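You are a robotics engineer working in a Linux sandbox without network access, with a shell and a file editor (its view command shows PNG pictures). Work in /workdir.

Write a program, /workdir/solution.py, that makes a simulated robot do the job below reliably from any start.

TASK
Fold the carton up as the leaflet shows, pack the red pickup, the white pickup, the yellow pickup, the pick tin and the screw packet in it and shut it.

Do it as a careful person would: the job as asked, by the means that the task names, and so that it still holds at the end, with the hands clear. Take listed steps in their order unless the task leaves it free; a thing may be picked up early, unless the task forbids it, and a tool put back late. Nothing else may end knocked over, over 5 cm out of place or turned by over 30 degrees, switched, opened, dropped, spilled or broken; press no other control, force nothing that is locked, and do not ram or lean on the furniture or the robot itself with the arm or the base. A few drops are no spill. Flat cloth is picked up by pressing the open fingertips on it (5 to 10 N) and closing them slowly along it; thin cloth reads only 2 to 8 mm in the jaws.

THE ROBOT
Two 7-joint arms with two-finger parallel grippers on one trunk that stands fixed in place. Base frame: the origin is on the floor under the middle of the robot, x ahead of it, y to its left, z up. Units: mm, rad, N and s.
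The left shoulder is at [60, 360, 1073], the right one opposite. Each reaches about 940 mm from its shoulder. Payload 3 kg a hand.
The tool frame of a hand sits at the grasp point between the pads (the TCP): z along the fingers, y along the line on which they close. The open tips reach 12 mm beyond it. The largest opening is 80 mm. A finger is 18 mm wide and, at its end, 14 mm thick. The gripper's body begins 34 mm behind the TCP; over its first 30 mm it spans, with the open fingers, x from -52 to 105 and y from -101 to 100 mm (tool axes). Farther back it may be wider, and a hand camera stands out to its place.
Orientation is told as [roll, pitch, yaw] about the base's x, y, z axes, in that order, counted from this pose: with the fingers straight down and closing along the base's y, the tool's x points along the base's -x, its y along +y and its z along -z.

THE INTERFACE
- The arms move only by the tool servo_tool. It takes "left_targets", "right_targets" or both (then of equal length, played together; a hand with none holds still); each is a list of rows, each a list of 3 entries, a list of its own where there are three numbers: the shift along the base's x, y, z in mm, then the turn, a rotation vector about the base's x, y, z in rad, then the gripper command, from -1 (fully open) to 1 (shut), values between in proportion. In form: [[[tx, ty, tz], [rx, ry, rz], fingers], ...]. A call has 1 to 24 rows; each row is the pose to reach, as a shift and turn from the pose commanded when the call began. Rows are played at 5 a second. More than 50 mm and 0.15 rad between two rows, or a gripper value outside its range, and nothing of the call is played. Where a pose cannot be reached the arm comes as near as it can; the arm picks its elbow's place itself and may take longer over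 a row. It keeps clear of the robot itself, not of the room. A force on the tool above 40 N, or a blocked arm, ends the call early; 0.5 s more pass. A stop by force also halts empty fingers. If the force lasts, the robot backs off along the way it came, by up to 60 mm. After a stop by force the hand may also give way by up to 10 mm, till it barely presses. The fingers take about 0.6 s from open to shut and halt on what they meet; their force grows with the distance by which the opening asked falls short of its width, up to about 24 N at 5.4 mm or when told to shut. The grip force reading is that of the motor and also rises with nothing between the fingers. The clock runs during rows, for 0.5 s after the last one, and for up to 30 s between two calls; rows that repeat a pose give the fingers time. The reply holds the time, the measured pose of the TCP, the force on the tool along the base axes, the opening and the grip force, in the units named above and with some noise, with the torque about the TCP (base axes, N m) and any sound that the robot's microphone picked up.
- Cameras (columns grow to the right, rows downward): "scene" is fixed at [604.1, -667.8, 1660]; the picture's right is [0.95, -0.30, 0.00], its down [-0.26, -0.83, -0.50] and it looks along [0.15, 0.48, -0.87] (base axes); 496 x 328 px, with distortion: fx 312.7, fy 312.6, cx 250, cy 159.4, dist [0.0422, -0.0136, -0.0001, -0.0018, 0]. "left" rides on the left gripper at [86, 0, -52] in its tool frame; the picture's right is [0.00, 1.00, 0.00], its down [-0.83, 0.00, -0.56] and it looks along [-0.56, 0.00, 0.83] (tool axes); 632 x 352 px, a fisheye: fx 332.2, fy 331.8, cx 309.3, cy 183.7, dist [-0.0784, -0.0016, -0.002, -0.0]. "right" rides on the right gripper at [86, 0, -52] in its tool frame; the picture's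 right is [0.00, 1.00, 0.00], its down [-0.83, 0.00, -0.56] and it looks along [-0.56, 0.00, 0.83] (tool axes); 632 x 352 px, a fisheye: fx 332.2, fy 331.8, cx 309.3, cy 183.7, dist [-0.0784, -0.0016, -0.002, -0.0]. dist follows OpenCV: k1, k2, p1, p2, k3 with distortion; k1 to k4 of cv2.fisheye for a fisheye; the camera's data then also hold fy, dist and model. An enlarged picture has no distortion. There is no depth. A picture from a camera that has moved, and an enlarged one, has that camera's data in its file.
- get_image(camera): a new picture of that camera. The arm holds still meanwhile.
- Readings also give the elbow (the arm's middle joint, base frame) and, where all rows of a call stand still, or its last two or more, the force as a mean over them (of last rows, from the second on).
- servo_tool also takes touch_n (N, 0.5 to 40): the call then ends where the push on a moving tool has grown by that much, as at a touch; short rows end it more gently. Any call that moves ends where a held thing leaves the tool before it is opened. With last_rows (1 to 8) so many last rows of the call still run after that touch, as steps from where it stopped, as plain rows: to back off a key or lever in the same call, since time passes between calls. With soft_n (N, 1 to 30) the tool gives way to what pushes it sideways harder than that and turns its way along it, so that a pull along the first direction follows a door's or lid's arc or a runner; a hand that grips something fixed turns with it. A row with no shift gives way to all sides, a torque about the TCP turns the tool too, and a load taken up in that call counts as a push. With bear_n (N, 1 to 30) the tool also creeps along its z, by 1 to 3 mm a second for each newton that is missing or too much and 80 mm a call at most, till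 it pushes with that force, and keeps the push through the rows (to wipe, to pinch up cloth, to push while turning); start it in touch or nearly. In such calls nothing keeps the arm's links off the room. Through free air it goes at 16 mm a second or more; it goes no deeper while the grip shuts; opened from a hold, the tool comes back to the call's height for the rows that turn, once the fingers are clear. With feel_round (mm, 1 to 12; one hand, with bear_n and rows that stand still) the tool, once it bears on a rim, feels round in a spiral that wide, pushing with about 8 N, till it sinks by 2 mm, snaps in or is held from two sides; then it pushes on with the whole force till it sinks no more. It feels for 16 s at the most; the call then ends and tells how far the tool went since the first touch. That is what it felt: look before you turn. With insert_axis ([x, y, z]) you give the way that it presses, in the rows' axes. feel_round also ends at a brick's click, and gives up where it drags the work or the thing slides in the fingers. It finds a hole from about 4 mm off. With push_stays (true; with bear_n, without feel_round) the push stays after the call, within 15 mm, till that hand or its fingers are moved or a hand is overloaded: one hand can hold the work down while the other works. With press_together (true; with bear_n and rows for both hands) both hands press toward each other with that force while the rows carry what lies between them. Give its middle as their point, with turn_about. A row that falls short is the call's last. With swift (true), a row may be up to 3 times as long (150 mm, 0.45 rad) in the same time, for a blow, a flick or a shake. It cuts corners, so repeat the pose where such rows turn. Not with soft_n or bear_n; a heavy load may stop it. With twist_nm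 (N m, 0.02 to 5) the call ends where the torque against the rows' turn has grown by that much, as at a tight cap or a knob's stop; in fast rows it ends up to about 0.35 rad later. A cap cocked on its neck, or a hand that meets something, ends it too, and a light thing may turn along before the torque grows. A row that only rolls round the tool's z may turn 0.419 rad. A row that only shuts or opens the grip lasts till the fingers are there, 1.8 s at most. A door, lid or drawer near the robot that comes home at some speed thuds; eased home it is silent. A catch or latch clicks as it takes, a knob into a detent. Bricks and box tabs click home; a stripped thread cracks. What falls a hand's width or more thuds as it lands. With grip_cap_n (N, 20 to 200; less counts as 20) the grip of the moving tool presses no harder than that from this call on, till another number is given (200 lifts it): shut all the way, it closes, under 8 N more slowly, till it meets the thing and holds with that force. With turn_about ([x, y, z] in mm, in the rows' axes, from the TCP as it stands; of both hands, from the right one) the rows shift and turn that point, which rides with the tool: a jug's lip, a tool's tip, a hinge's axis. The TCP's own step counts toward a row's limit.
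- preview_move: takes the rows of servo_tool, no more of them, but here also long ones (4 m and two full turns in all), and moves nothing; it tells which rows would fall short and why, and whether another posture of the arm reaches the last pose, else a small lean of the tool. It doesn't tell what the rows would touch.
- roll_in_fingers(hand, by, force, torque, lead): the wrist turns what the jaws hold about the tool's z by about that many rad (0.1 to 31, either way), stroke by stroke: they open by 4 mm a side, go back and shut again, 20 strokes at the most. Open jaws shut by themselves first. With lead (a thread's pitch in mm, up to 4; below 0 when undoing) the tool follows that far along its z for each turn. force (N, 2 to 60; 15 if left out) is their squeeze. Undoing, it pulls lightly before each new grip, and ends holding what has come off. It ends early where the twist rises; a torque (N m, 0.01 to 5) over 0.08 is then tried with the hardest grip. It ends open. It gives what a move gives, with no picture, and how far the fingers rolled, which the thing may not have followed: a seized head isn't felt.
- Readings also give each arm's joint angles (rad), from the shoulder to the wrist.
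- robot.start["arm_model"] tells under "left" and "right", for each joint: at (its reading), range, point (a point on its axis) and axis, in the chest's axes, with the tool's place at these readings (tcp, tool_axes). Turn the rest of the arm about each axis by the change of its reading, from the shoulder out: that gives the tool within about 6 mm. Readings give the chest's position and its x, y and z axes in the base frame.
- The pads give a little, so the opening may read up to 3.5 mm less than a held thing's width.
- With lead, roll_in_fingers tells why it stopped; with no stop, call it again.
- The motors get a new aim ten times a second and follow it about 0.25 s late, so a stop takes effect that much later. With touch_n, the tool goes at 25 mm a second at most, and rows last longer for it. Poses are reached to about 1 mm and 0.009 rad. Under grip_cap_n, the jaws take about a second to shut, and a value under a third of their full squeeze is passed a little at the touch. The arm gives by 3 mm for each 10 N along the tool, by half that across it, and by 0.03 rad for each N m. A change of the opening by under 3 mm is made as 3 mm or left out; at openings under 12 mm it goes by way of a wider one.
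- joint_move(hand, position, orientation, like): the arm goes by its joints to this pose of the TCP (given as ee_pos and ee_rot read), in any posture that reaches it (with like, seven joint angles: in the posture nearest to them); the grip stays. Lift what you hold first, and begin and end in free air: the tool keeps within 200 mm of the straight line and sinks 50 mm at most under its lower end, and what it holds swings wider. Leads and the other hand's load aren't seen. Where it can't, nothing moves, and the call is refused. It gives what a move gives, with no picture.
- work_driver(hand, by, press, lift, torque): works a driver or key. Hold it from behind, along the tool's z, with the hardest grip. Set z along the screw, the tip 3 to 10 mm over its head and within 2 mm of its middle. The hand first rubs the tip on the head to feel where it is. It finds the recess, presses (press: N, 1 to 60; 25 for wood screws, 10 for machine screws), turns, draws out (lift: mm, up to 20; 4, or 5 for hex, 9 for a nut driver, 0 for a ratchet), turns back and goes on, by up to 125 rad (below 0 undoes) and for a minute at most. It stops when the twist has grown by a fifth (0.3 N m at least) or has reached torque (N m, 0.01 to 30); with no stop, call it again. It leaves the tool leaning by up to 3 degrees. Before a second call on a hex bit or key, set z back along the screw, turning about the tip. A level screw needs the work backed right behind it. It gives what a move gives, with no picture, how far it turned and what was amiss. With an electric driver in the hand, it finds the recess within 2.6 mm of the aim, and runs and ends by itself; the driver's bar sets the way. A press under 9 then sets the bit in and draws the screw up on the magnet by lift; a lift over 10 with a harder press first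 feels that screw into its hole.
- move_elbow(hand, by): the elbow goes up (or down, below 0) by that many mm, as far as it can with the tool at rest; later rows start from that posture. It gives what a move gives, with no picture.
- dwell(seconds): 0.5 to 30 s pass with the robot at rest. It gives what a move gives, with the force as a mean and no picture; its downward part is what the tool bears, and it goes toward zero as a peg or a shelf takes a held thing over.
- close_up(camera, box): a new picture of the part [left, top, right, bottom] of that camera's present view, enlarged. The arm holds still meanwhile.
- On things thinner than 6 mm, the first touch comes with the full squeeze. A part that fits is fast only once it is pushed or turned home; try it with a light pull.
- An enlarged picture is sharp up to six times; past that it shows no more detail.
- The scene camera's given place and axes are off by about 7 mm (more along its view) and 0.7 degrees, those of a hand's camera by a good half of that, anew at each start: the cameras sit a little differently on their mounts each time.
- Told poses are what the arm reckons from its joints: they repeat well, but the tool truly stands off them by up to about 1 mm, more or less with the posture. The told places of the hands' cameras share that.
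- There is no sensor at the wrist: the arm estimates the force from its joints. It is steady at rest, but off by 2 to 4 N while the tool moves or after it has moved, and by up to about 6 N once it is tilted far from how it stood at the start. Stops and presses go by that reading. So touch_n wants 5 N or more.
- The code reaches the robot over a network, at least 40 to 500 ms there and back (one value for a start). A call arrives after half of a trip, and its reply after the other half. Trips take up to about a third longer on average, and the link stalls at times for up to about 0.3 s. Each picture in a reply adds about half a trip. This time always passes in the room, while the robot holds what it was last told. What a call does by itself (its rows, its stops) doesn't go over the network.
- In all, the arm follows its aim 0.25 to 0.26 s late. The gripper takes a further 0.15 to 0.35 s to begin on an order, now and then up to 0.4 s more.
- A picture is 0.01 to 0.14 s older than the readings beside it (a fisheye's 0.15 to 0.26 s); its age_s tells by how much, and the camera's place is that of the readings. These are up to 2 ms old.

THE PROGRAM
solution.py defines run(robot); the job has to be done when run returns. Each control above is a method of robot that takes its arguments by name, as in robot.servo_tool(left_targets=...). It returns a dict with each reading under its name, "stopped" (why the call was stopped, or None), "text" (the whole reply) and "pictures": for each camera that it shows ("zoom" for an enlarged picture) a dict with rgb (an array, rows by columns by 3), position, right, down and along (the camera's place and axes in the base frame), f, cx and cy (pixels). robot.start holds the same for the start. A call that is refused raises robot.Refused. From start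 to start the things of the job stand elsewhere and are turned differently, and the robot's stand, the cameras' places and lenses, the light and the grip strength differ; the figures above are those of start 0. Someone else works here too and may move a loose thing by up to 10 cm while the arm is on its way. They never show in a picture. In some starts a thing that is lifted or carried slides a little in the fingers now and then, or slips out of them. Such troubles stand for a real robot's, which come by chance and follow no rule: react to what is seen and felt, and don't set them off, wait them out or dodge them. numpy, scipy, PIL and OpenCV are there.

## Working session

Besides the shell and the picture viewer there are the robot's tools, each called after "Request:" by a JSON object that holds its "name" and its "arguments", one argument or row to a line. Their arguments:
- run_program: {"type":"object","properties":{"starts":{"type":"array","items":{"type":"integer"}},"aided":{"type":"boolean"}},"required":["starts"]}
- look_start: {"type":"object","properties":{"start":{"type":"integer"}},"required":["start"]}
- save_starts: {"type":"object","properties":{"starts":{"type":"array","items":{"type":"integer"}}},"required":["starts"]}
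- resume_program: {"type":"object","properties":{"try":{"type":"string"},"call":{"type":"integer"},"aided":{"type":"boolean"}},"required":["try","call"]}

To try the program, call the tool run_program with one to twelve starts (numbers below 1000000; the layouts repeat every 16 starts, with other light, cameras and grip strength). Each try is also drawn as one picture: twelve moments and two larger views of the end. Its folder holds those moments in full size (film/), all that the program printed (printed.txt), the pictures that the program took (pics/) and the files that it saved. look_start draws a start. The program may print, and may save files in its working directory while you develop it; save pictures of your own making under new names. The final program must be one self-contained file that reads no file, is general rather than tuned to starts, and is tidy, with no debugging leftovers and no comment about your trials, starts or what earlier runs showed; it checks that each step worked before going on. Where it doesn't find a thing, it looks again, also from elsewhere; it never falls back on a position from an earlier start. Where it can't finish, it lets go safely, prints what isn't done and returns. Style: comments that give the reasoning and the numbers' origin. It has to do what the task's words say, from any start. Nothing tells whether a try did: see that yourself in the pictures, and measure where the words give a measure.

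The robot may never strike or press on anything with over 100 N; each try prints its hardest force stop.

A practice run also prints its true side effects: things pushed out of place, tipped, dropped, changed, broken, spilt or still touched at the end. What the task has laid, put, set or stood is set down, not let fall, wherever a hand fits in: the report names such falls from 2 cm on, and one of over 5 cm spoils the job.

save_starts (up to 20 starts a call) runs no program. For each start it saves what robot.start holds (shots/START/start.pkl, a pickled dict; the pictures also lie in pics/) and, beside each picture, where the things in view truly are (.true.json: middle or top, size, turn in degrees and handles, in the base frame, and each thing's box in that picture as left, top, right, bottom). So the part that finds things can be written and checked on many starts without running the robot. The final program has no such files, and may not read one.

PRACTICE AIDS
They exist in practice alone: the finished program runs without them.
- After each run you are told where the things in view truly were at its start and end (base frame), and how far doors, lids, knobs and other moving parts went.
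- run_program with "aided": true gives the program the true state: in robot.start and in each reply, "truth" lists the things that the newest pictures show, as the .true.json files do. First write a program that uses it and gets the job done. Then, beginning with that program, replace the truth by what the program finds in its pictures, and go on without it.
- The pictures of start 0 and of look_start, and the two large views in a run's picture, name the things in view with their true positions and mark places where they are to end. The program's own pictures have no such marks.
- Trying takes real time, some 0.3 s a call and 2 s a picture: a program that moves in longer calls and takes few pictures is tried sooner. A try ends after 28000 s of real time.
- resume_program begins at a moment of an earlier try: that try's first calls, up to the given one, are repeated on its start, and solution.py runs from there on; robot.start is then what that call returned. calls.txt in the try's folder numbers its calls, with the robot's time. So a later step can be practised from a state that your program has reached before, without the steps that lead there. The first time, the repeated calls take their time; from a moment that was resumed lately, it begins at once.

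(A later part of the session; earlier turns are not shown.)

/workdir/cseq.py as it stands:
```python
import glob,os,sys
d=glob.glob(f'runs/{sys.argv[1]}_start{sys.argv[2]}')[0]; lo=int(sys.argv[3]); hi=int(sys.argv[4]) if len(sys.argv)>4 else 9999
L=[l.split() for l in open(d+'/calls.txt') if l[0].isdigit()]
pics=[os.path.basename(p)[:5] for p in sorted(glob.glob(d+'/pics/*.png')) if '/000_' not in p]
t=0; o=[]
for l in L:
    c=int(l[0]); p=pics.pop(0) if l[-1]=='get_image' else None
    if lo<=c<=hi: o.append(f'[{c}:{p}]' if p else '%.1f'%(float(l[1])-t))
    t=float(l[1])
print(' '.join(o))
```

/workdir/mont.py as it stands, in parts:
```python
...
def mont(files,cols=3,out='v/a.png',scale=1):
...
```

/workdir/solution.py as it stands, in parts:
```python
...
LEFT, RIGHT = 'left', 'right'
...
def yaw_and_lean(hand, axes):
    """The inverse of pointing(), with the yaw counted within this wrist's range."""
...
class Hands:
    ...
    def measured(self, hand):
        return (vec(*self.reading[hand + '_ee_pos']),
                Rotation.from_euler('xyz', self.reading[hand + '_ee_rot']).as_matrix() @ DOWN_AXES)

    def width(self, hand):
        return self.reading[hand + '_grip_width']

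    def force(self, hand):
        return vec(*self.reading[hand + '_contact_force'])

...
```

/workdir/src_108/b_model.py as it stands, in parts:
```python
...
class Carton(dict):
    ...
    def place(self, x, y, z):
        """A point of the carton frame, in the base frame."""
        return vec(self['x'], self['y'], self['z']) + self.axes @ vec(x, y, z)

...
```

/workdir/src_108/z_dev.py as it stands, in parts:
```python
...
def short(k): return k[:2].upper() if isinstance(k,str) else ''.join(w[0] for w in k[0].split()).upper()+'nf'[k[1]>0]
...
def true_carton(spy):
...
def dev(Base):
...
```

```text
truly, parts that move: carton right side turns from 90 (shut) to 0 (open) degrees: 0 at the start, 0 to 140.2 on the way, 89.9 at the end; carton right front ear turns from 90 (shut) to 0 (open) degrees: -0 at the start, -7.2 to 127.7 on the way, 89.6 at the end; carton front wall turns from 90 (shut) to 0 (open) degrees: -0 at the start, -0.7 to 93.8 on the way, 89.4 at the end; carton right back ear turns from 90 (shut) to 0 (open) degrees: 0 at the start, -7.3 to 163.6 on the way, 89.7 at the end; carton wall top turns from 90 (shut) to 0 (open) degrees: -0 at the start, -0.5 to 98.7 on the way, 90.6 at the end; carton inner wall turns from 90 (shut) to 0 (open) degrees: -0 at the start, -0 to 106.9 on the way, 88.6 at the end; carton back wall turns from 90 (shut) to 0 (open) degrees: -0 at the start, -0.2 to 90.7 on the way, 87.6 at the end; carton left side turns from 90 (shut) to 0 (open) degrees: 0 at the start, -0.1 to 144.1 on the way, 91 at the end
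Trouble with packing the yellow pickup: it is not in the fingers.
The carton is folded, packed and shut.

start 71: the program ran to its end; ended at 1340 s after 574 calls; force stops 0; side effects: none; picture: runs/108_start71/film.png
truly, at the start (base frame, mm): carton middle [696.0, -274.0, 741.0], turned -154.0 degrees; red pickup middle [820.0, 140.0, 758.0], turned -87.0 degrees; carton inside top [697.0, -276.0, 743.0], turned -154.0 degrees; white pickup middle [762.0, 134.0, 758.0], turned -96.0 degrees; yellow pickup middle [704.0, 127.0, 758.0], turned -89.0 degrees; pick tin middle [631.0, 174.0, 757.0], turned -81.0 degrees; screw packet middle [629.0, 94.0, 757.0], turned -97.0 degrees; carton right front ear middle [548.0, -220.0, 741.0], turned to -0.0 degrees (shut 90.0, open 0.0); carton front wall middle [648.0, -174.0, 741.0], turned to -0.0 degrees (shut 90.0, open 0.0); carton wall top middle [636.0, -148.0, 741.0], turned to -0.0 degrees (shut 90.0, open 0.0); carton inner wall middle [624.0, -124.0, 741.0], turned to 0.0 degrees (shut 90.0, open 0.0); carton right side middle [596.0, -322.0, 741.0], turned to 0.0 degrees (shut 90.0, open 0.0); grey t-shirt middle [715.0, 356.0, 781.0], its own corners (two of the hem, then the upper outer ends) [[579.0, 400.0, 742.0], [715.0, 374.0, 741.0], [629.0, 279.0, 743.0], [645.0, 434.0, 741.0]], the middle of its top edge [854.0, 347.0, 749.0], 13% lying open; carton left front ear middle [748.0, -125.0, 741.0], turned to -0.0 degrees (shut 90.0, open 0.0); packing board middle [715.0, 133.0, 744.0], turned -91.0 degrees; carton left side middle [796.0, -226.0, 741.0], turned to 0.0 degrees (shut 90.0, open 0.0)
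truly, at the end (base frame, mm): carton middle [630.0, -126.0, 741.0], turned -179.0 degrees; red pickup middle [583.0, -101.0, 752.0], turned -90.0 degrees; carton inside top [630.0, -128.0, 743.0], turned -179.0 degrees; white pickup middle [623.0, -97.0, 752.0], turned -90.0 degrees; yellow pickup middle [663.0, -99.0, 752.0], turned -89.0 degrees; pick tin middle [655.0, -174.0, 751.0], turned -41.0 degrees; screw packet middle [591.0, -170.0, 751.0], turned -89.0 degrees; packing board middle [715.0, 133.0, 744.0], turned -91.0 degrees; grey t-shirt middle [715.0, 356.0, 781.0], its own corners (two of the hem, then the upper outer ends) [[579.0, 400.0, 742.0], [715.0, 374.0, 741.0], [629.0, 279.0, 743.0], [645.0, 434.0, 741.0]], the middle of its top edge [854.0, 347.0, 749.0], 13% lying open; carton wall top middle [629.0, -42.0, 791.0], turned to 88.7 degrees (shut 90.0, open 0.0); carton front wall middle [629.0, -39.0, 766.0], turned to 89.4 degrees (shut 90.0, open 0.0); carton inner wall middle [629.0, -46.0, 767.0], turned to 90.5 degrees (shut 90.0, open 0.0); carton right side middle [544.0, -127.0, 766.0], turned to 89.9 degrees (shut 90.0, open 0.0); carton right lid wing middle [551.0, -131.0, 769.0], turned to 97.6 degrees (shut 90.0, open 0.0); carton lid middle [630.0, -133.0, 788.0], turned to 93.9 degrees (shut 90.0, open 0.0); carton right back ear middle [572.0, -210.0, 766.0], turned to 89.4 degrees (shut 90.0, open 0.0)
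truly, parts that move: carton right front ear turns from 90 (shut) to 0 (open) degrees: -0 at the start, -8.8 to 127.2 on the way, 89.6 at the end; carton front wall turns from 90 (shut) to 0 (open) degrees: -0 at the start, -0.2 to 93.8 on the way, 89.4 at the end; carton wall top turns from 90 (shut) to 0 (open) degrees: -0 at the start, -0.5 to 98.5 on the way, 88.7 at the end; carton inner wall turns from 90 (shut) to 0 (open) degrees: 0 at the start, 0 to 107.4 on the way, 90.5 at the end; carton right side turns from 90 (shut) to 0 (open) degrees: 0 at the start, 0 to 141.1 on the way, 89.9 at the end; carton left front ear turns from 90 (shut) to 0 (open) degrees: -0 at the start, -17 to 117.9 on the way, 89.6 at the end; carton left side turns from 90 (shut) to 0 (open) degrees: 0 at the start, -0.1 to 144.3 on the way, 91 at the end; carton back wall turns from 90 (shut) to 0 (open) degrees: -0 at the start, -0.7 to 90.7 on the way, 87.6 at the end
Trouble with packing the screw packet: it is not in the fingers.
The carton is folded, packed and shut.

start 72: the program ran to its end; ended at 1201 s after 546 calls; force stops 1, the hardest at 40 N; side effects: none; picture: runs/108_start72/film.png
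truly, at the start (base frame, mm): carton middle [721.0, -164.0, 741.0], turned 173.0 degrees; red pickup middle [840.0, 157.0, 758.0], turned -94.0 degrees; carton inside top [720.0, -166.0, 743.0], turned 173.0 degrees; white pickup middle [781.0, 157.0, 758.0], turned -103.0 degrees; yellow pickup middle [723.0, 157.0, 758.0], turned -96.0 degrees; pick tin middle [656.0, 213.0, 757.0], turned -88.0 degrees; screw packet middle [645.0, 133.0, 757.0], turned -104.0 degrees; carton right back ear middle [596.0, -259.0, 741.0], turned to 0.0 degrees (shut 90.0, open 0.0); carton right side middle [610.0, -150.0, 741.0], turned to 0.0 degrees (shut 90.0, open 0.0); packing board middle [735.0, 161.0, 744.0], turned -98.0 degrees; carton right lid wing middle [592.0, -370.0, 741.0], turned to 0.0 degrees (shut 90.0, open 0.0); carton back wall middle [706.0, -274.0, 741.0], turned to -0.0 degrees (shut 90.0, open 0.0); grey t-shirt middle [715.0, 456.0, 781.0], its own corners (two of the hem, then the upper outer ends) [[579.0, 500.0, 742.0], [715.0, 474.0, 741.0], [629.0, 379.0, 743.0], [645.0, 534.0, 741.0]], the middle of its top edge [854.0, 447.0, 749.0], 13% lying open; carton right front ear middle [625.0, -38.0, 741.0], turned to -0.0 degrees (shut 90.0, open 0.0); carton lid middle [692.0, -380.0, 741.0], turned to 0.0 degrees (shut 90.0, open 0.0); carton front wall middle [735.0, -54.0, 741.0], turned to -0.0 degrees (shut 90.0, open 0.0)
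truly, at the end (base frame, mm): carton middle [625.0, -130.0, 741.0], turned 180.0 degrees; red pickup middle [583.0, -100.0, 752.0], turned -91.0 degrees; carton inside top [625.0, -132.0, 743.0], turned 180.0 degrees; white pickup middle [623.0, -99.0, 752.0], turned -91.0 degrees; yellow pickup middle [663.0, -99.0, 752.0], turned -90.0 degrees; pick tin middle [653.0, -175.0, 751.0], turned -48.0 degrees; screw packet middle [586.0, -171.0, 751.0], turned -92.0 degrees; packing board middle [735.0, 161.0, 744.0], turned -98.0 degrees; carton wall top middle [625.0, -47.0, 791.0], turned to 89.1 degrees (shut 90.0, open 0.0); carton front wall middle [625.0, -43.0, 766.0], turned to 89.4 degrees (shut 90.0, open 0.0); carton inner wall middle [625.0, -51.0, 766.0], turned to 90.1 degrees (shut 90.0, open 0.0); grey t-shirt middle [715.0, 456.0, 781.0], its own corners (two of the hem, then the upper outer ends) [[579.0, 500.0, 742.0], [715.0, 474.0, 741.0], [629.0, 379.0, 743.0], [645.0, 534.0, 741.0]], the middle of its top edge [854.0, 447.0, 749.0], 13% lying open; carton right side middle [539.0, -130.0, 766.0], turned to 90.1 degrees (shut 90.0, open 0.0); carton right lid wing middle [546.0, -134.0, 770.0], turned to 97.7 degrees (shut 90.0, open 0.0); carton lid middle [625.0, -137.0, 789.0], turned to 93.4 degrees (shut 90.0, open 0.0); carton right back ear middle [566.0, -214.0, 766.0], turned to 89.4 degrees (shut 90.0, open 0.0)
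truly, parts that move: carton right back ear turns from 90 (shut) to 0 (open) degrees: 0 at the start, -8.2 to 163.5 on the way, 89.4 at the end; carton right side turns from 90 (shut) to 0 (open) degrees: 0 at the start, 0 to 140.8 on the way, 90.1 at the end; carton right lid wing turns from 90 (shut) to 0 (open) degrees: 0 at the start, 0 to 171 on the way, 97.7 at the end; carton back wall turns from 90 (shut) to 0 (open) degrees: -0 at the start, -0.6 to 90.7 on the way, 87.5 at the end; carton right front ear turns from 90 (shut) to 0 (open) degrees: -0 at the start, -8.1 to 123.5 on the way, 89.6 at the end; carton lid turns from 90 (shut) to 0 (open) degrees: 0 at the start, -3.1 to 93.4 on the way, 93.4 at the end; carton front wall turns from 90 (shut) to 0 (open) degrees: -0 at the start, -0.1 to 93.6 on the way, 89.4 at the end; carton wall top turns from 90 (shut) to 0 (open) degrees: -0 at the start, -0.5 to 97.9 on the way, 89.1 at the end
Trouble with rolling the front wall over: stopped in row 8 (left hand): the force on the tool passed its limit at 40 N.
The carton is folded, packed and shut.

start 73: the program ran to its end; ended at 491 s after 213 calls; force stops 0; side effects: none; picture: runs/108_start73/film.png
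truly, at the start (base frame, mm): carton middle [722.0, -211.0, 741.0], turned -162.0 degrees; red pickup middle [820.0, 116.0, 758.0], turned -74.0 degrees; carton inside top [722.0, -212.0, 743.0], turned -162.0 degrees; white pickup middle [765.0, 96.0, 758.0], turned -83.0 degrees; yellow pickup middle [710.0, 77.0, 758.0], turned -76.0 degrees; pick tin middle [628.0, 107.0, 757.0], turned -68.0 degrees; screw packet middle [644.0, 28.0, 757.0], turned -84.0 degrees; carton right side middle [616.0, -246.0, 741.0], turned to 0.0 degrees (shut 90.0, open 0.0); carton right front ear middle [581.0, -139.0, 741.0], turned to -0.0 degrees (shut 90.0, open 0.0); carton right back ear middle [651.0, -351.0, 741.0], turned to 0.0 degrees (shut 90.0, open 0.0); carton front wall middle [687.0, -105.0, 741.0], turned to -0.0 degrees (shut 90.0, open 0.0); carton wall top middle [678.0, -79.0, 741.0], turned to -0.0 degrees (shut 90.0, open 0.0); carton inner wall middle [669.0, -53.0, 741.0], turned to -0.0 degrees (shut 90.0, open 0.0); grey t-shirt middle [715.0, 356.0, 781.0], its own corners (two of the hem, then the upper outer ends) [[579.0, 400.0, 742.0], [715.0, 374.0, 741.0], [629.0, 279.0, 743.0], [645.0, 434.0, 741.0]], the middle of its top edge [854.0, 347.0, 749.0], 13% lying open; carton back wall middle [757.0, -317.0, 741.0], turned to -0.0 degrees (shut 90.0, open 0.0); packing board middle [720.0, 85.0, 744.0], turned -78.0 degrees
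truly, at the end (base frame, mm): carton middle [600.0, -251.0, 742.0], turned -179.0 degrees; red pickup middle [817.0, 112.0, 758.0], turned -71.0 degrees; carton inside top [600.0, -253.0, 743.0], turned -179.0 degrees; white pickup middle [763.0, 89.0, 758.0], turned -80.0 degrees; yellow pickup middle [709.0, 67.0, 758.0], turned -73.0 degrees; pick tin middle [626.0, 92.0, 757.0], turned -65.0 degrees; screw packet middle [646.0, 15.0, 757.0], turned -81.0 degrees; carton right lid wing middle [504.0, -474.0, 742.0], turned to 0.0 degrees (shut 90.0, open 0.0); carton lid flap middle [608.0, -570.0, 742.0], turned to 0.0 degrees (shut 90.0, open 0.0); carton lid middle [605.0, -468.0, 741.0], turned to -0.0 degrees (shut 90.0, open 0.0); carton right back ear middle [498.0, -365.0, 758.0], turned to -1.5 degrees (shut 90.0, open 0.0); grey t-shirt middle [715.0, 356.0, 781.0], its own corners (two of the hem, then the upper outer ends) [[579.0, 400.0, 742.0], [715.0, 374.0, 741.0], [629.0, 279.0, 743.0], [645.0, 434.0, 741.0]], the middle of its top edge [854.0, 347.0, 749.0], 13% lying open; carton left lid wing middle [706.0, -469.0, 742.0], turned to 0.3 degrees (shut 90.0, open 0.0); carton back wall middle [602.0, -362.0, 741.0], turned to 0.3 degrees (shut 90.0, open 0.0); packing board middle [718.0, 75.0, 744.0], turned -75.0 degrees; carton left back ear middle [694.0, -360.0, 765.0], turned to -2.7 degrees (shut 90.0, open 0.0)
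truly, parts that move: carton right side turns from 90 (shut) to 0 (open) degrees: 0 at the start, 0 to 141 on the way, 45.2 at the end; carton right front ear turns from 90 (shut) to 0 (open) degrees: -0 at the start, -8.5 to 126 on the way, 77.1 at the end; carton right back ear turns from 90 (shut) to 0 (open) degrees: 0 at the start, -12.5 to 0 on the way, -1.5 at the end; carton front wall turns from 90 (shut) to 0 (open) degrees: -0 at the start, -2.5 to 0.5 on the way, -1.1 at the end; carton wall top turns from 90 (shut) to 0 (open) degrees: -0 at the start, -0.5 to 0.8 on the way, 0.2 at the end; carton inner wall turns from 90 (shut) to 0 (open) degrees: -0 at the start, -0 to 1.2 on the way, 0.6 at the end; carton back wall turns from 90 (shut) to 0 (open) degrees: -0 at the start, -0.2 to 2.7 on the way, 0.3 at the end; carton left side turns from 90 (shut) to 0 (open) degrees: 0 at the start, -0.1 to 141.7 on the way, 81.3 at the end
Taking a step again after trouble with folding an ear in (it did not stay).
Gave up: folding an ear in (it did not stay). Not done: the sides and their ears; the front wall; the back wall; the lid's wings and flap; packing; shutting the lid.

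start 75: the program ran to its end; ended at 1019 s after 530 calls; force stops 0; side effects: none; picture: runs/108_start75/film.png
truly, at the start (base frame, mm): carton middle [758.0, -253.0, 741.0], turned 165.0 degrees; red pickup middle [610.0, 125.0, 758.0], turned 77.0 degrees; carton inside top [758.0, -254.0, 743.0], turned 165.0 degrees; white pickup middle [668.0, 116.0, 758.0], turned 68.0 degrees; yellow pickup middle [725.0, 106.0, 758.0], turned 75.0 degrees; pick tin middle [782.0, 41.0, 757.0], turned 83.0 degrees; screw packet middle [806.0, 117.0, 757.0], turned 67.0 degrees; carton right back ear middle [623.0, -332.0, 741.0], turned to 0.0 degrees (shut 90.0, open 0.0); grey t-shirt middle [715.0, 356.0, 781.0], its own corners (two of the hem, then the upper outer ends) [[579.0, 400.0, 742.0], [715.0, 374.0, 741.0], [629.0, 279.0, 743.0], [645.0, 435.0, 741.0]], the middle of its top edge [854.0, 347.0, 749.0], 13% lying open; carton right side middle [650.0, -225.0, 741.0], turned to 0.0 degrees (shut 90.0, open 0.0); carton right lid wing middle [605.0, -441.0, 741.0], turned to 0.0 degrees (shut 90.0, open 0.0); carton back wall middle [730.0, -360.0, 741.0], turned to -0.0 degrees (shut 90.0, open 0.0); packing board middle [713.0, 104.0, 744.0], turned 73.0 degrees; carton lid middle [703.0, -463.0, 741.0], turned to 0.0 degrees (shut 90.0, open 0.0); carton right front ear middle [679.0, -116.0, 741.0], turned to -0.0 degrees (shut 90.0, open 0.0); carton front wall middle [786.0, -145.0, 741.0], turned to -0.0 degrees (shut 90.0, open 0.0)
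truly, at the end (base frame, mm): carton middle [627.0, -130.0, 741.0], turned 180.0 degrees; red pickup middle [585.0, -103.0, 752.0], turned 90.0 degrees; carton inside top [627.0, -132.0, 743.0], turned 180.0 degrees; white pickup middle [625.0, -101.0, 752.0], turned 90.0 degrees; yellow pickup middle [665.0, -102.0, 752.0], turned 90.0 degrees; pick tin middle [656.0, -178.0, 751.0], turned 122.0 degrees; screw packet middle [589.0, -174.0, 751.0], turned 90.0 degrees; grey t-shirt middle [715.0, 356.0, 781.0], its own corners (two of the hem, then the upper outer ends) [[579.0, 400.0, 742.0], [715.0, 374.0, 741.0], [629.0, 279.0, 743.0], [645.0, 435.0, 741.0]], the middle of its top edge [854.0, 347.0, 749.0], 13% lying open; packing board middle [713.0, 104.0, 744.0], turned 73.0 degrees; carton wall top middle [628.0, -47.0, 790.0], turned to 91.0 degrees (shut 90.0, open 0.0); carton front wall middle [628.0, -44.0, 766.0], turned to 89.4 degrees (shut 90.0, open 0.0); carton inner wall middle [628.0, -51.0, 766.0], turned to 88.2 degrees (shut 90.0, open 0.0); carton lid flap middle [628.0, -55.0, 767.0], turned to 86.1 degrees (shut 90.0, open 0.0); carton right side middle [541.0, -130.0, 766.0], turned to 90.1 degrees (shut 90.0, open 0.0); carton right lid wing middle [548.0, -134.0, 770.0], turned to 96.7 degrees (shut 90.0, open 0.0); carton lid middle [627.0, -138.0, 789.0], turned to 93.6 degrees (shut 90.0, open 0.0)
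truly, parts that move: carton right back ear turns from 90 (shut) to 0 (open) degrees: 0 at the start, -7.9 to 163 on the way, 89.4 at the end; carton right side turns from 90 (shut) to 0 (open) degrees: 0 at the start, 0 to 140.6 on the way, 90.1 at the end; carton right lid wing turns from 90 (shut) to 0 (open) degrees: 0 at the start, 0 to 170 on the way, 96.7 at the end; carton back wall turns from 90 (shut) to 0 (open) degrees: -0 at the start, -0.4 to 90.7 on the way, 87.5 at the end; carton lid turns from 90 (shut) to 0 (open) degrees: 0 at the start, -3.2 to 93.6 on the way, 93.6 at the end; carton right front ear turns from 90 (shut) to 0 (open) degrees: -0 at the start, -7.8 to 126 on the way, 89.6 at the end; carton front wall turns from 90 (shut) to 0 (open) degrees: -0 at the start, -0.6 to 93.9 on the way, 89.4 at the end; carton wall top turns from 90 (shut) to 0 (open) degrees: -0 at the start, -0.5 to 98.4 on the way, 91 at the end
The carton is folded, packed and shut.

start 79: the program ran to its end; ended at 1170 s after 592 calls; force stops 0; side effects: none; picture: runs/108_start79/film.png
truly, at the start (base frame, mm): carton middle [699.0, -320.0, 741.0], turned 163.0 degrees; red pickup middle [829.0, 22.0, 758.0], turned -86.0 degrees; carton inside top [699.0, -321.0, 743.0], turned 163.0 degrees; white pickup middle [771.0, 15.0, 758.0], turned -95.0 degrees; yellow pickup middle [713.0, 7.0, 758.0], turned -88.0 degrees; pick tin middle [640.0, 54.0, 757.0], turned -80.0 degrees; screw packet middle [639.0, -26.0, 757.0], turned -96.0 degrees; carton right back ear middle [560.0, -393.0, 741.0], turned to 0.0 degrees (shut 90.0, open 0.0); carton right side middle [593.0, -287.0, 741.0], turned to 0.0 degrees (shut 90.0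, open 0.0); carton right lid wing middle [538.0, -501.0, 741.0], turned to 0.0 degrees (shut 90.0, open 0.0); carton right front ear middle [626.0, -179.0, 741.0], turned to -0.0 degrees (shut 90.0, open 0.0); packing board middle [724.0, 13.0, 744.0], turned -90.0 degrees; grey t-shirt middle [715.0, 306.0, 781.0], its own corners (two of the hem, then the upper outer ends) [[579.0, 350.0, 742.0], [715.0, 324.0, 741.0], [629.0, 229.0, 743.0], [645.0, 384.0, 741.0]], the middle of its top edge [854.0, 297.0, 749.0], 13% lying open; carton back wall middle [666.0, -426.0, 741.0], turned to -0.0 degrees (shut 90.0, open 0.0); carton lid middle [635.0, -527.0, 741.0], turned to -0.0 degrees (shut 90.0, open 0.0); carton front wall middle [732.0, -213.0, 741.0], turned to -0.0 degrees (shut 90.0, open 0.0)
truly, at the end (base frame, mm): carton middle [628.0, -173.0, 741.0], turned 180.0 degrees; red pickup middle [583.0, -147.0, 752.0], turned -90.0 degrees; carton inside top [628.0, -175.0, 743.0], turned 180.0 degrees; white pickup middle [624.0, -143.0, 752.0], turned -91.0 degrees; yellow pickup middle [663.0, -147.0, 752.0], turned -91.0 degrees; pick tin middle [654.0, -221.0, 751.0], turned -1.0 degrees; screw packet middle [589.0, -215.0, 751.0], turned -89.0 degrees; grey t-shirt middle [715.0, 306.0, 781.0], its own corners (two of the hem, then the upper outer ends) [[579.0, 350.0, 742.0], [715.0, 324.0, 741.0], [629.0, 229.0, 743.0], [645.0, 384.0, 741.0]], the middle of its top edge [854.0, 297.0, 749.0], 13% lying open; carton wall top middle [628.0, -90.0, 790.0], turned to 93.0 degrees (shut 90.0, open 0.0); packing board middle [724.0, 14.0, 744.0], turned -91.0 degrees; carton front wall middle [628.0, -87.0, 766.0], turned to 89.4 degrees (shut 90.0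, open 0.0); carton right back ear middle [569.0, -257.0, 766.0], turned to 89.5 degrees (shut 90.0, open 0.0); carton inner wall middle [628.0, -94.0, 766.0], turned to 86.1 degrees (shut 90.0, open 0.0); carton back wall middle [628.0, -261.0, 766.0], turned to 87.5 degrees (shut 90.0, open 0.0); carton left back ear middle [686.0, -257.0, 765.0], turned to 89.5 degrees (shut 90.0, open 0.0)
truly, parts that move: carton right back ear turns from 90 (shut) to 0 (open) degrees: 0 at the start, -7.7 to 162.5 on the way, 89.5 at the end; carton right side turns from 90 (shut) to 0 (open) degrees: 0 at the start, 0 to 140.5 on the way, 90.6 at the end; carton right lid wing turns from 90 (shut) to 0 (open) degrees: 0 at the start, 0 to 170.7 on the way, 97.2 at the end; carton right front ear turns from 90 (shut) to 0 (open) degrees: -0 at the start, -7.5 to 128 on the way, 89.6 at the end; carton back wall turns from 90 (shut) to 0 (open) degrees: -0 at the start, -0.7 to 90.6 on the way, 87.5 at the end; carton lid turns from 90 (shut) to 0 (open) degrees: -0 at the start, -3 to 93.2 on the way, 93.2 at the end; carton front wall turns from 90 (shut) to 0 (open) degrees: -0 at the start, -0.7 to 94.1 on the way, 89.4 at the end; carton wall top turns from 90 (shut) to 0 (open) degrees: -0 at the start, -0.5 to 98.7 on the way, 93 at the end
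Trouble with standing the tray in its place: the front wall is not in the fingers.
Trouble with packing the pick tin: it slipped out of the fingers.
The carton is folded, packed and shut.

start 82: the program ran to its end; ended at 1243 s after 527 calls; force stops 0; side effects: none; picture: runs/108_start82/film.png
truly, at the start (base frame, mm): carton middle [692.0, -174.0, 741.0], turned -158.0 degrees; red pickup middle [610.0, 201.0, 758.0], turned 90.0 degrees; carton inside top [692.0, -175.0, 743.0], turned -158.0 degrees; white pickup middle [668.0, 205.0, 758.0], turned 81.0 degrees; yellow pickup middle [727.0, 209.0, 758.0], turned 88.0 degrees; pick tin middle [797.0, 158.0, 757.0], turned 96.0 degrees; screw packet middle [803.0, 238.0, 757.0], turned 80.0 degrees; packing board middle [715.0, 204.0, 744.0], turned 86.0 degrees; grey t-shirt middle [715.0, 456.0, 781.0], its own corners (two of the hem, then the upper outer ends) [[579.0, 500.0, 742.0], [715.0, 474.0, 741.0], [629.0, 379.0, 743.0], [645.0, 534.0, 741.0]], the middle of its top edge [854.0, 447.0, 749.0], 13% lying open; carton right side middle [589.0, -215.0, 741.0], turned to 0.0 degrees (shut 90.0, open 0.0); carton front wall middle [650.0, -71.0, 741.0], turned to -0.0 degrees (shut 90.0, open 0.0); carton right front ear middle [546.0, -111.0, 741.0], turned to -0.0 degrees (shut 90.0, open 0.0); carton wall top middle [639.0, -45.0, 741.0], turned to -0.0 degrees (shut 90.0, open 0.0); carton inner wall middle [629.0, -19.0, 741.0], turned to -0.0 degrees (shut 90.0, open 0.0); carton right back ear middle [630.0, -318.0, 741.0], turned to 0.0 degrees (shut 90.0, open 0.0); carton back wall middle [733.0, -277.0, 741.0], turned to -0.0 degrees (shut 90.0, open 0.0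)
truly, at the end (base frame, mm): carton middle [626.0, -129.0, 741.0], turned 180.0 degrees; red pickup middle [581.0, -102.0, 752.0], turned 90.0 degrees; carton inside top [626.0, -131.0, 743.0], turned 180.0 degrees; white pickup middle [621.0, -100.0, 752.0], turned 90.0 degrees; yellow pickup middle [658.0, -102.0, 752.0], turned 90.0 degrees; pick tin middle [652.0, -177.0, 751.0], turned 136.0 degrees; screw packet middle [585.0, -174.0, 751.0], turned 91.0 degrees; packing board middle [715.0, 204.0, 744.0], turned 86.0 degrees; carton wall top middle [626.0, -46.0, 791.0], turned to 89.8 degrees (shut 90.0, open 0.0); carton right front ear middle [568.0, -46.0, 766.0], turned to 89.6 degrees (shut 90.0, open 0.0); carton front wall middle [626.0, -42.0, 766.0], turned to 89.4 degrees (shut 90.0, open 0.0); carton inner wall middle [626.0, -50.0, 766.0], turned to 89.3 degrees (shut 90.0, open 0.0); grey t-shirt middle [715.0, 456.0, 781.0], its own corners (two of the hem, then the upper outer ends) [[579.0, 500.0, 742.0], [715.0, 474.0, 741.0], [629.0, 379.0, 743.0], [645.0, 534.0, 741.0]], the middle of its top edge [854.0, 447.0, 749.0], 13% lying open; carton right side middle [539.0, -129.0, 766.0], turned to 89.6 degrees (shut 90.0, open 0.0); carton right lid wing middle [546.0, -133.0, 770.0], turned to 98.2 degrees (shut 90.0, open 0.0); carton lid middle [626.0, -136.0, 789.0], turned to 93.5 degrees (shut 90.0, open 0.0)
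truly, parts that move: carton right side turns from 90 (shut) to 0 (open) degrees: 0 at the start, 0 to 140.4 on the way, 89.6 at the end; carton front wall turns from 90 (shut) to 0 (open) degrees: -0 at the start, -0.5 to 93.8 on the way, 89.4 at the end; carton right front ear turns from 90 (shut) to 0 (open) degrees: -0 at the start, -7.5 to 128 on the way, 89.6 at the end; carton wall top turns from 90 (shut) to 0 (open) degrees: -0 at the start, -0.6 to 98.7 on the way, 89.8 at the end; carton inner wall turns from 90 (shut) to 0 (open) degrees: -0 at the start, -0 to 109.1 on the way, 89.3 at the end; carton right back ear turns from 90 (shut) to 0 (open) degrees: 0 at the start, -7.6 to 164.6 on the way, 89.4 at the end; carton back wall turns from 90 (shut) to 0 (open) degrees: -0 at the start, -0.2 to 90.7 on the way, 87.5 at the end; carton left side turns from 90 (shut) to 0 (open) degrees: 0 at the start, -0.1 to 144.1 on the way, 91 at the end
The carton is folded, packed and shut.

start 83: the program ran to its end; ended at 1092 s after 523 calls; force stops 0; side effects: none; picture: runs/108_start83/film.png
truly, at the start (base frame, mm): carton middle [742.0, -175.0, 741.0], turned 173.0 degrees; red pickup middle [619.0, 231.0, 758.0], turned 77.0 degrees; carton inside top [742.0, -177.0, 743.0], turned 173.0 degrees; white pickup middle [677.0, 221.0, 758.0], turned 68.0 degrees; yellow pickup middle [734.0, 211.0, 758.0], turned 75.0 degrees; pick tin middle [791.0, 145.0, 757.0], turned 83.0 degrees; screw packet middle [815.0, 221.0, 757.0], turned 67.0 degrees; carton right side middle [632.0, -161.0, 741.0], turned to 0.0 degrees (shut 90.0, open 0.0); carton right back ear middle [618.0, -271.0, 741.0], turned to 0.0 degrees (shut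 90.0, open 0.0); carton right front ear middle [646.0, -49.0, 741.0], turned to -0.0 degrees (shut 90.0, open 0.0); grey t-shirt middle [715.0, 456.0, 781.0], its own corners (two of the hem, then the upper outer ends) [[579.0, 500.0, 742.0], [715.0, 474.0, 741.0], [629.0, 379.0, 743.0], [645.0, 534.0, 741.0]], the middle of its top edge [854.0, 447.0, 749.0], 13% lying open; carton back wall middle [728.0, -285.0, 741.0], turned to -0.0 degrees (shut 90.0, open 0.0); carton right lid wing middle [614.0, -381.0, 741.0], turned to 0.0 degrees (shut 90.0, open 0.0); packing board middle [722.0, 209.0, 744.0], turned 73.0 degrees; carton front wall middle [756.0, -64.0, 741.0], turned to -0.0 degrees (shut 90.0, open 0.0); carton wall top middle [760.0, -37.0, 741.0], turned to -0.0 degrees (shut 90.0, open 0.0)
truly, at the end (base frame, mm): carton middle [628.0, -129.0, 741.0], turned -180.0 degrees; red pickup middle [583.0, -101.0, 752.0], turned 91.0 degrees; carton inside top [628.0, -131.0, 743.0], turned -180.0 degrees; white pickup middle [621.0, -99.0, 752.0], turned 91.0 degrees; yellow pickup middle [663.0, -101.0, 752.0], turned 90.0 degrees; pick tin middle [654.0, -175.0, 751.0], turned 123.0 degrees; screw packet middle [588.0, -172.0, 751.0], turned 90.0 degrees; packing board middle [722.0, 209.0, 744.0], turned 73.0 degrees; carton wall top middle [627.0, -46.0, 790.0], turned to 90.8 degrees (shut 90.0, open 0.0); carton front wall middle [627.0, -42.0, 766.0], turned to 89.4 degrees (shut 90.0, open 0.0); carton inner wall middle [627.0, -49.0, 766.0], turned to 88.4 degrees (shut 90.0, open 0.0); grey t-shirt middle [715.0, 456.0, 781.0], its own corners (two of the hem, then the upper outer ends) [[579.0, 500.0, 742.0], [715.0, 474.0, 741.0], [629.0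, 379.0, 743.0], [645.0, 534.0, 741.0]], the middle of its top edge [854.0, 447.0, 749.0], 13% lying open; carton right side middle [541.0, -130.0, 766.0], turned to 90.1 degrees (shut 90.0, open 0.0); carton right lid wing middle [548.0, -134.0, 770.0], turned to 97.5 degrees (shut 90.0, open 0.0); carton lid middle [628.0, -136.0, 789.0], turned to 93.6 degrees (shut 90.0, open 0.0); carton right back ear middle [569.0, -213.0, 766.0], turned to 89.4 degrees (shut 90.0, open 0.0)
truly, parts that move: carton right side turns from 90 (shut) to 0 (open) degrees: 0 at the start, 0 to 141.5 on the way, 90.1 at the end; carton right back ear turns from 90 (shut) to 0 (open) degrees: 0 at the start, -9.6 to 162.5 on the way, 89.4 at the end; carton right front ear turns from 90 (shut) to 0 (open) degrees: -0 at the start, -9.4 to 127.2 on the way, 89.6 at the end; carton back wall turns from 90 (shut) to 0 (open) degrees: -0 at the start, -0.5 to 90.6 on the way, 87.5 at the end; carton right lid wing turns from 90 (shut) to 0 (open) degrees: 0 at the start, -0.5 to 170.7 on the way, 97.5 at the end; carton front wall turns from 90 (shut) to 0 (open) degrees: -0 at the start, -0.8 to 94 on the way, 89.4 at the end; carton wall top turns from 90 (shut) to 0 (open) degrees: -0 at the start, -0.6 to 98.8 on the way, 90.8 at the end; carton lid turns from 90 (shut) to 0 (open) degrees: 0 at the start, -3 to 93.6 on the way, 93.6 at the end
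The carton is folded, packed and shut.
```

```bash
cd /workdir
python3 cseq.py 108 73 30
```

```text
1.2 [31:040_r] 4.2 3.7 3.8 1.2 [36:047_r] 2.8 4.9 2.4 1.2 [41:053_r] 4.2 1.2 3.6 1.2 [46:060_l] 3.7 1.2 [49:063_l] 3.5 1.2 [52:067_l] 4.0 3.0 3.7 1.2 [57:074_r] 2.4 5.6 5.4 2.3 1.2 [63:082_r] 2.9 4.4 1.8 1.4 1.3 [69:089_r] 2.4 1.8 3.2 1.4 1.2 [75:096_r] 3.4 5.6 5.6 5.6 2.9 1.2 [82:106_r] 3.0 1.6 2.3 1.4 1.2 [88:112_l] 1.9 1.8 3.2 1.4 1.2 [94:119_l] 3.9 5.6 5.6 5.8 2.9 1.2 [101:128_l] 2.0 1.3 [104:132_l] 3.0 5.7 5.5 2.6 1.6 1.2 [111:140_l] 2.0 1.2 [114:143_l] 3.8 5.6 5.6 2.6 1.7 1.2 [121:151_l] 2.9 1.6 1.6 1.5 1.2 [127:158_r] 2.4 3.2 1.4 1.2 [132:163_r] 3.3 5.6 5.5 2.0 1.7 1.3 [139:172_r] 2.7 5.6 5.6 2.2 1.6 1.3 [146:180_r] 3.0 5.6 5.6 2.2 1.6 1.2 [153:188_r] 3.3 2.4 1.8 1.7 1.4 1.2 [160:195_l] 3.6 2.3 5.7 3.4 2.9 2.2 1.5 1.2 [169:205_l] 2.4 3.2 1.4 1.2 [174:211_l] 2.0 1.2 [177:214_l] 3.0 1.6 1.6 1.4 1.2 [183:220_r] 2.4 3.1 1.4 1.2 [188:226_r] 3.0 5.6 5.6 2.8 1.5 1.3 [195:234_r] 2.8 5.5 5.6 1.4 1.8 1.2 [202:241_r] 2.8 5.6 5.6 1.8 1.5 1.2 [209:249_r] 3.4 2.4 3.2 2.5
```

```bash
cd /workdir && python3 -c "
from mont import mont
f=lambda s,l:['runs/108_start%d/pics/%s.png'%(s,n) for n in l.split()]
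mont(f(73,'151_left 158_right 163_right 172_right 180_right 188_right 195_left 205_left 211_left 226_right 234_right 249_right'),cols=3,scale=.68)"
```

```text
(no output)
```

View /workdir/v/a.png

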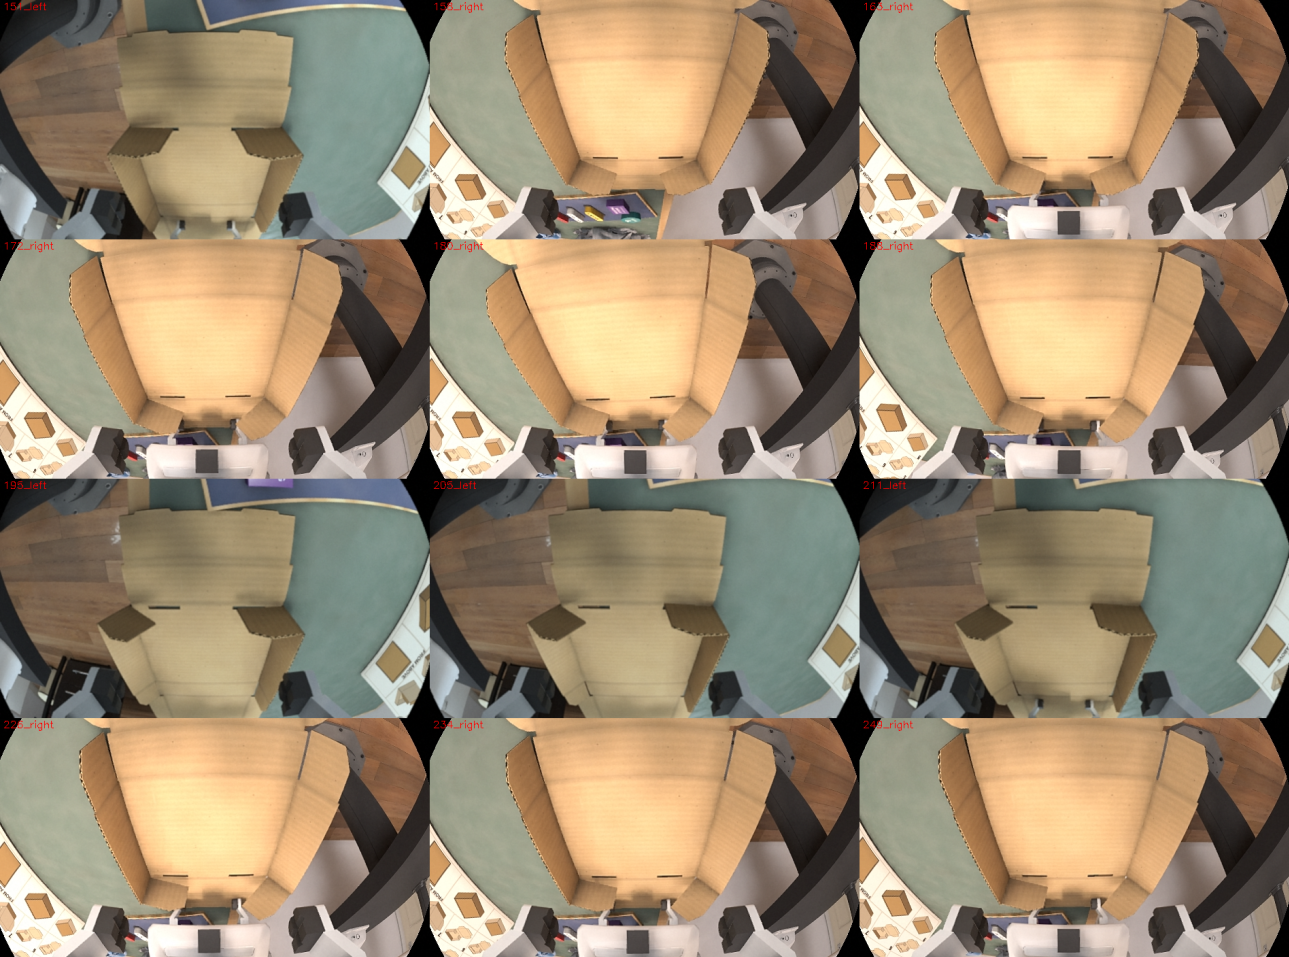

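```bash
cd /workdir && cat src/[a-x]_*.py src/z_dev.py > solution.py && cat >> solution.py <<'F'
def run(robot):
    j=dev(Try)(robot); H=j.hands
    print(robot.start['text'][:60],robot.start['stopped'])
    for c in ('left','scene','right'): j.spy.get_image(camera=c)
    t=true_carton(j.spy); j.carton=t
    print({short(k):round(v,1) for k,v in t.items()})
    for h in (LEFT,RIGHT):
        tcp,axes=H.measured(h)
        print(h, (t.axes.T@(tcp-t.place(0,0,0))).round(1), yaw_and_lean(h,t.axes.T@axes).round(1), H.width(h), H.force(h))
    print('-'*200)
F
sed -n '/^PANELS/,/^}/p;/^HALF\b/p;/^FRONT_EAR/p;/^BACK_EAR/p;/^WALL/p;/^CARD\b/p' src/b_model.py | head -40; grep -n "EAR" src/b_model.py
```

```text
CARD = 3.0          # thickness; this and the outlines were measured on enlarged pictures of the blank
HALF = 86.5         # middle of the base to each of its creases
WALL = 49.5         # a wall, crease to crease
FRONT_EAR, BACK_EAR = 84.0, -82.0       # y of the ears' creases
PANELS = blank_panels()
CREASES = [name for name in PANELS if name != 'base']


def panels_beyond(creases):
    """The numbers of the panels that move with these creases."""
    moved = set(creases)
    for name, (parent, *_) in PANELS.items():
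        if parent in moved:
            moved.add(name)
    return [i for i, name in enumerate(PANELS) if name in moved]


def panel_map():
    """Which panel each half millimetre of the flat blank belongs to (-1: none), from (-150, -350) on."""
    labels = np.full((1120, 600), -1, np.int32)
    for i, (*_, outline) in enumerate(PANELS.values()):
        cv2.fillPoly(labels, [np.int32((vec(*outline) + (150, 350)) * 2)], i)
    return labels


def outline_samples(step=6):
    """Points along all panels' edges: the panel's number, the point, the way out, and what is joined on there."""
    rows = []
    for i, (*_, outline) in enumerate(PANELS.values()):
        for a, b in zip(vec(*outline), np.roll(outline, -1, 0)):
            length = np.linalg.norm(b - a)
            count = int((length - 2) / step)
            dx, dy = (b - a) / length
            rows += [(i, *(a + (b - a) * (k + 1) / (count + 1)), CARD / 2, dy, -dx, 0) for k in range(count)]
    rows = np.array(rows)
    beyond = np.int32((rows[:, 1:3] + 1.2 * rows[:, 4:6] + (150, 350)) * 2)
    return rows[:, 0].astype(int), rows[:, 1:4], rows[:, 4:], PANEL_MAP[beyond[:, 1], beyond[:, 0]]


PANEL_MAP = panel_map()
8:FRONT_EAR, BACK_EAR = 84.0, -82.0       # y of the ears' creases
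9:NEAR, FAR = -1, 1
26:    for s in (NEAR, FAR):
```

Request:
{"name": "resume_program", "arguments": {
  "try": "108_start73",
  "call": 132,
  "aided": true
}}

```text
start 73: the program ran to its end; ended at 300 s after 3 calls; force stops 0; side effects: px box inner is still touched; picture: runs/109_start73/film.png
truly, at the start (base frame, mm): carton middle [722.0, -211.0, 741.0], turned -162.0 degrees; red pickup middle [820.0, 116.0, 758.0], turned -74.0 degrees; carton inside top [722.0, -212.0, 743.0], turned -162.0 degrees; white pickup middle [765.0, 96.0, 758.0], turned -83.0 degrees; yellow pickup middle [710.0, 77.0, 758.0], turned -76.0 degrees; pick tin middle [628.0, 107.0, 757.0], turned -68.0 degrees; screw packet middle [644.0, 28.0, 757.0], turned -84.0 degrees; carton right side middle [616.0, -246.0, 741.0], turned to 0.0 degrees (shut 90.0, open 0.0); carton right front ear middle [581.0, -139.0, 741.0], turned to -0.0 degrees (shut 90.0, open 0.0); carton right back ear middle [651.0, -351.0, 741.0], turned to 0.0 degrees (shut 90.0, open 0.0); carton front wall middle [687.0, -105.0, 741.0], turned to -0.0 degrees (shut 90.0, open 0.0); carton wall top middle [678.0, -79.0, 741.0], turned to -0.0 degrees (shut 90.0, open 0.0); carton inner wall middle [669.0, -53.0, 741.0], turned to -0.0 degrees (shut 90.0, open 0.0); grey t-shirt middle [715.0, 356.0, 781.0], its own corners (two of the hem, then the upper outer ends) [[579.0, 400.0, 742.0], [715.0, 374.0, 741.0], [629.0, 279.0, 743.0], [645.0, 434.0, 741.0]], the middle of its top edge [854.0, 347.0, 749.0], 13% lying open; carton back wall middle [757.0, -317.0, 741.0], turned to -0.0 degrees (shut 90.0, open 0.0); packing board middle [720.0, 85.0, 744.0], turned -78.0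 degrees
truly, at the end (base frame, mm): carton middle [595.0, -237.0, 742.0], turned 178.0 degrees; red pickup middle [817.0, 111.0, 758.0], turned -71.0 degrees; carton inside top [595.0, -238.0, 743.0], turned 178.0 degrees; white pickup middle [763.0, 89.0, 758.0], turned -80.0 degrees; screw packet middle [646.0, 14.0, 757.0], turned -81.0 degrees; carton inner wall middle [601.0, -70.0, 741.0], turned to 0.4 degrees (shut 90.0, open 0.0); carton wall top middle [600.0, -98.0, 741.0], turned to -0.3 degrees (shut 90.0, open 0.0); carton front wall middle [599.0, -125.0, 741.0], turned to -0.0 degrees (shut 90.0, open 0.0); carton right front ear middle [532.0, -145.0, 773.0], turned to 77.5 degrees (shut 90.0, open 0.0); carton left front ear middle [664.0, -150.0, 773.0], turned to 79.4 degrees (shut 90.0, open 0.0); carton back wall middle [591.0, -348.0, 742.0], turned to -0.1 degrees (shut 90.0, open 0.0); carton right back ear middle [498.0, -344.0, 765.0], turned to -0.7 degrees (shut 90.0, open 0.0); carton left back ear middle [686.0, -351.0, 765.0], turned to -2.8 degrees (shut 90.0, open 0.0); carton right side middle [502.0, -233.0, 765.0], turned to 73.2 degrees (shut 90.0, open 0.0); carton left side middle [689.0, -240.0, 765.0], turned to 73.6 degrees (shut 90.0, open 0.0); carton lid middle [588.0, -454.0, 742.0], turned to 0.1 degrees (shut 90.0, open 0.0)
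truly, parts that move: carton right side turns from 90 (shut) to 0 (open) degrees: 0 at the start, 0 to 141 on the way, 73.2 at the end; carton right front ear turns from 90 (shut) to 0 (open) degrees: -0 at the start, -8.5 to 126 on the way, 77.5 at the end; carton right back ear turns from 90 (shut) to 0 (open) degrees: 0 at the start, -8.7 to 0 on the way, -0.7 at the end; carton front wall turns from 90 (shut) to 0 (open) degrees: -0 at the start, -0.8 to 0.1 on the way, -0 at the end; carton wall top turns from 90 (shut) to 0 (open) degrees: -0 at the start, -0.5 to -0 on the way, -0.3 at the end; carton inner wall turns from 90 (shut) to 0 (open) degrees: -0 at the start, -0 to 0.8 on the way, 0.4 at the end; carton back wall turns from 90 (shut) to 0 (open) degrees: -0 at the start, -0.2 to 2.7 on the way, -0.1 at the end; carton left side turns from 90 (shut) to 0 (open) degrees: 0 at the start, -0.1 to 141.7 on the way, 73.6 at the end
taken None
{'FR': -0.0, 'TO': -0.3, 'IN': 0.4, 'BA': np.int64(0), 'LI': 0.1, 'FL': 0.0, 'Sn': 73.2, 'FEn': 77.5, 'BEn': -0.7, 'Wn': 0.0, 'Sf': 73.6, 'FEf': 79.4, 'BEf': -2.8, 'Wf': 0.0, 'X': 595.0, 'Y': -237.0, 'Z': 740, 'YA': -2.0}
left [ -0.  157.8  17.5] [-90.   -0.2  12.8] 80.0 [-4.5  2.6 28.2]
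right [  -0.8 -100.2  151.3] [ 89.9   0.1 -14.9] 80.0 [ 0.6 -0.4  0.2]
--------------------------------------------------------------------------------------------------------------------------------------------------------------------------------------------------------
```

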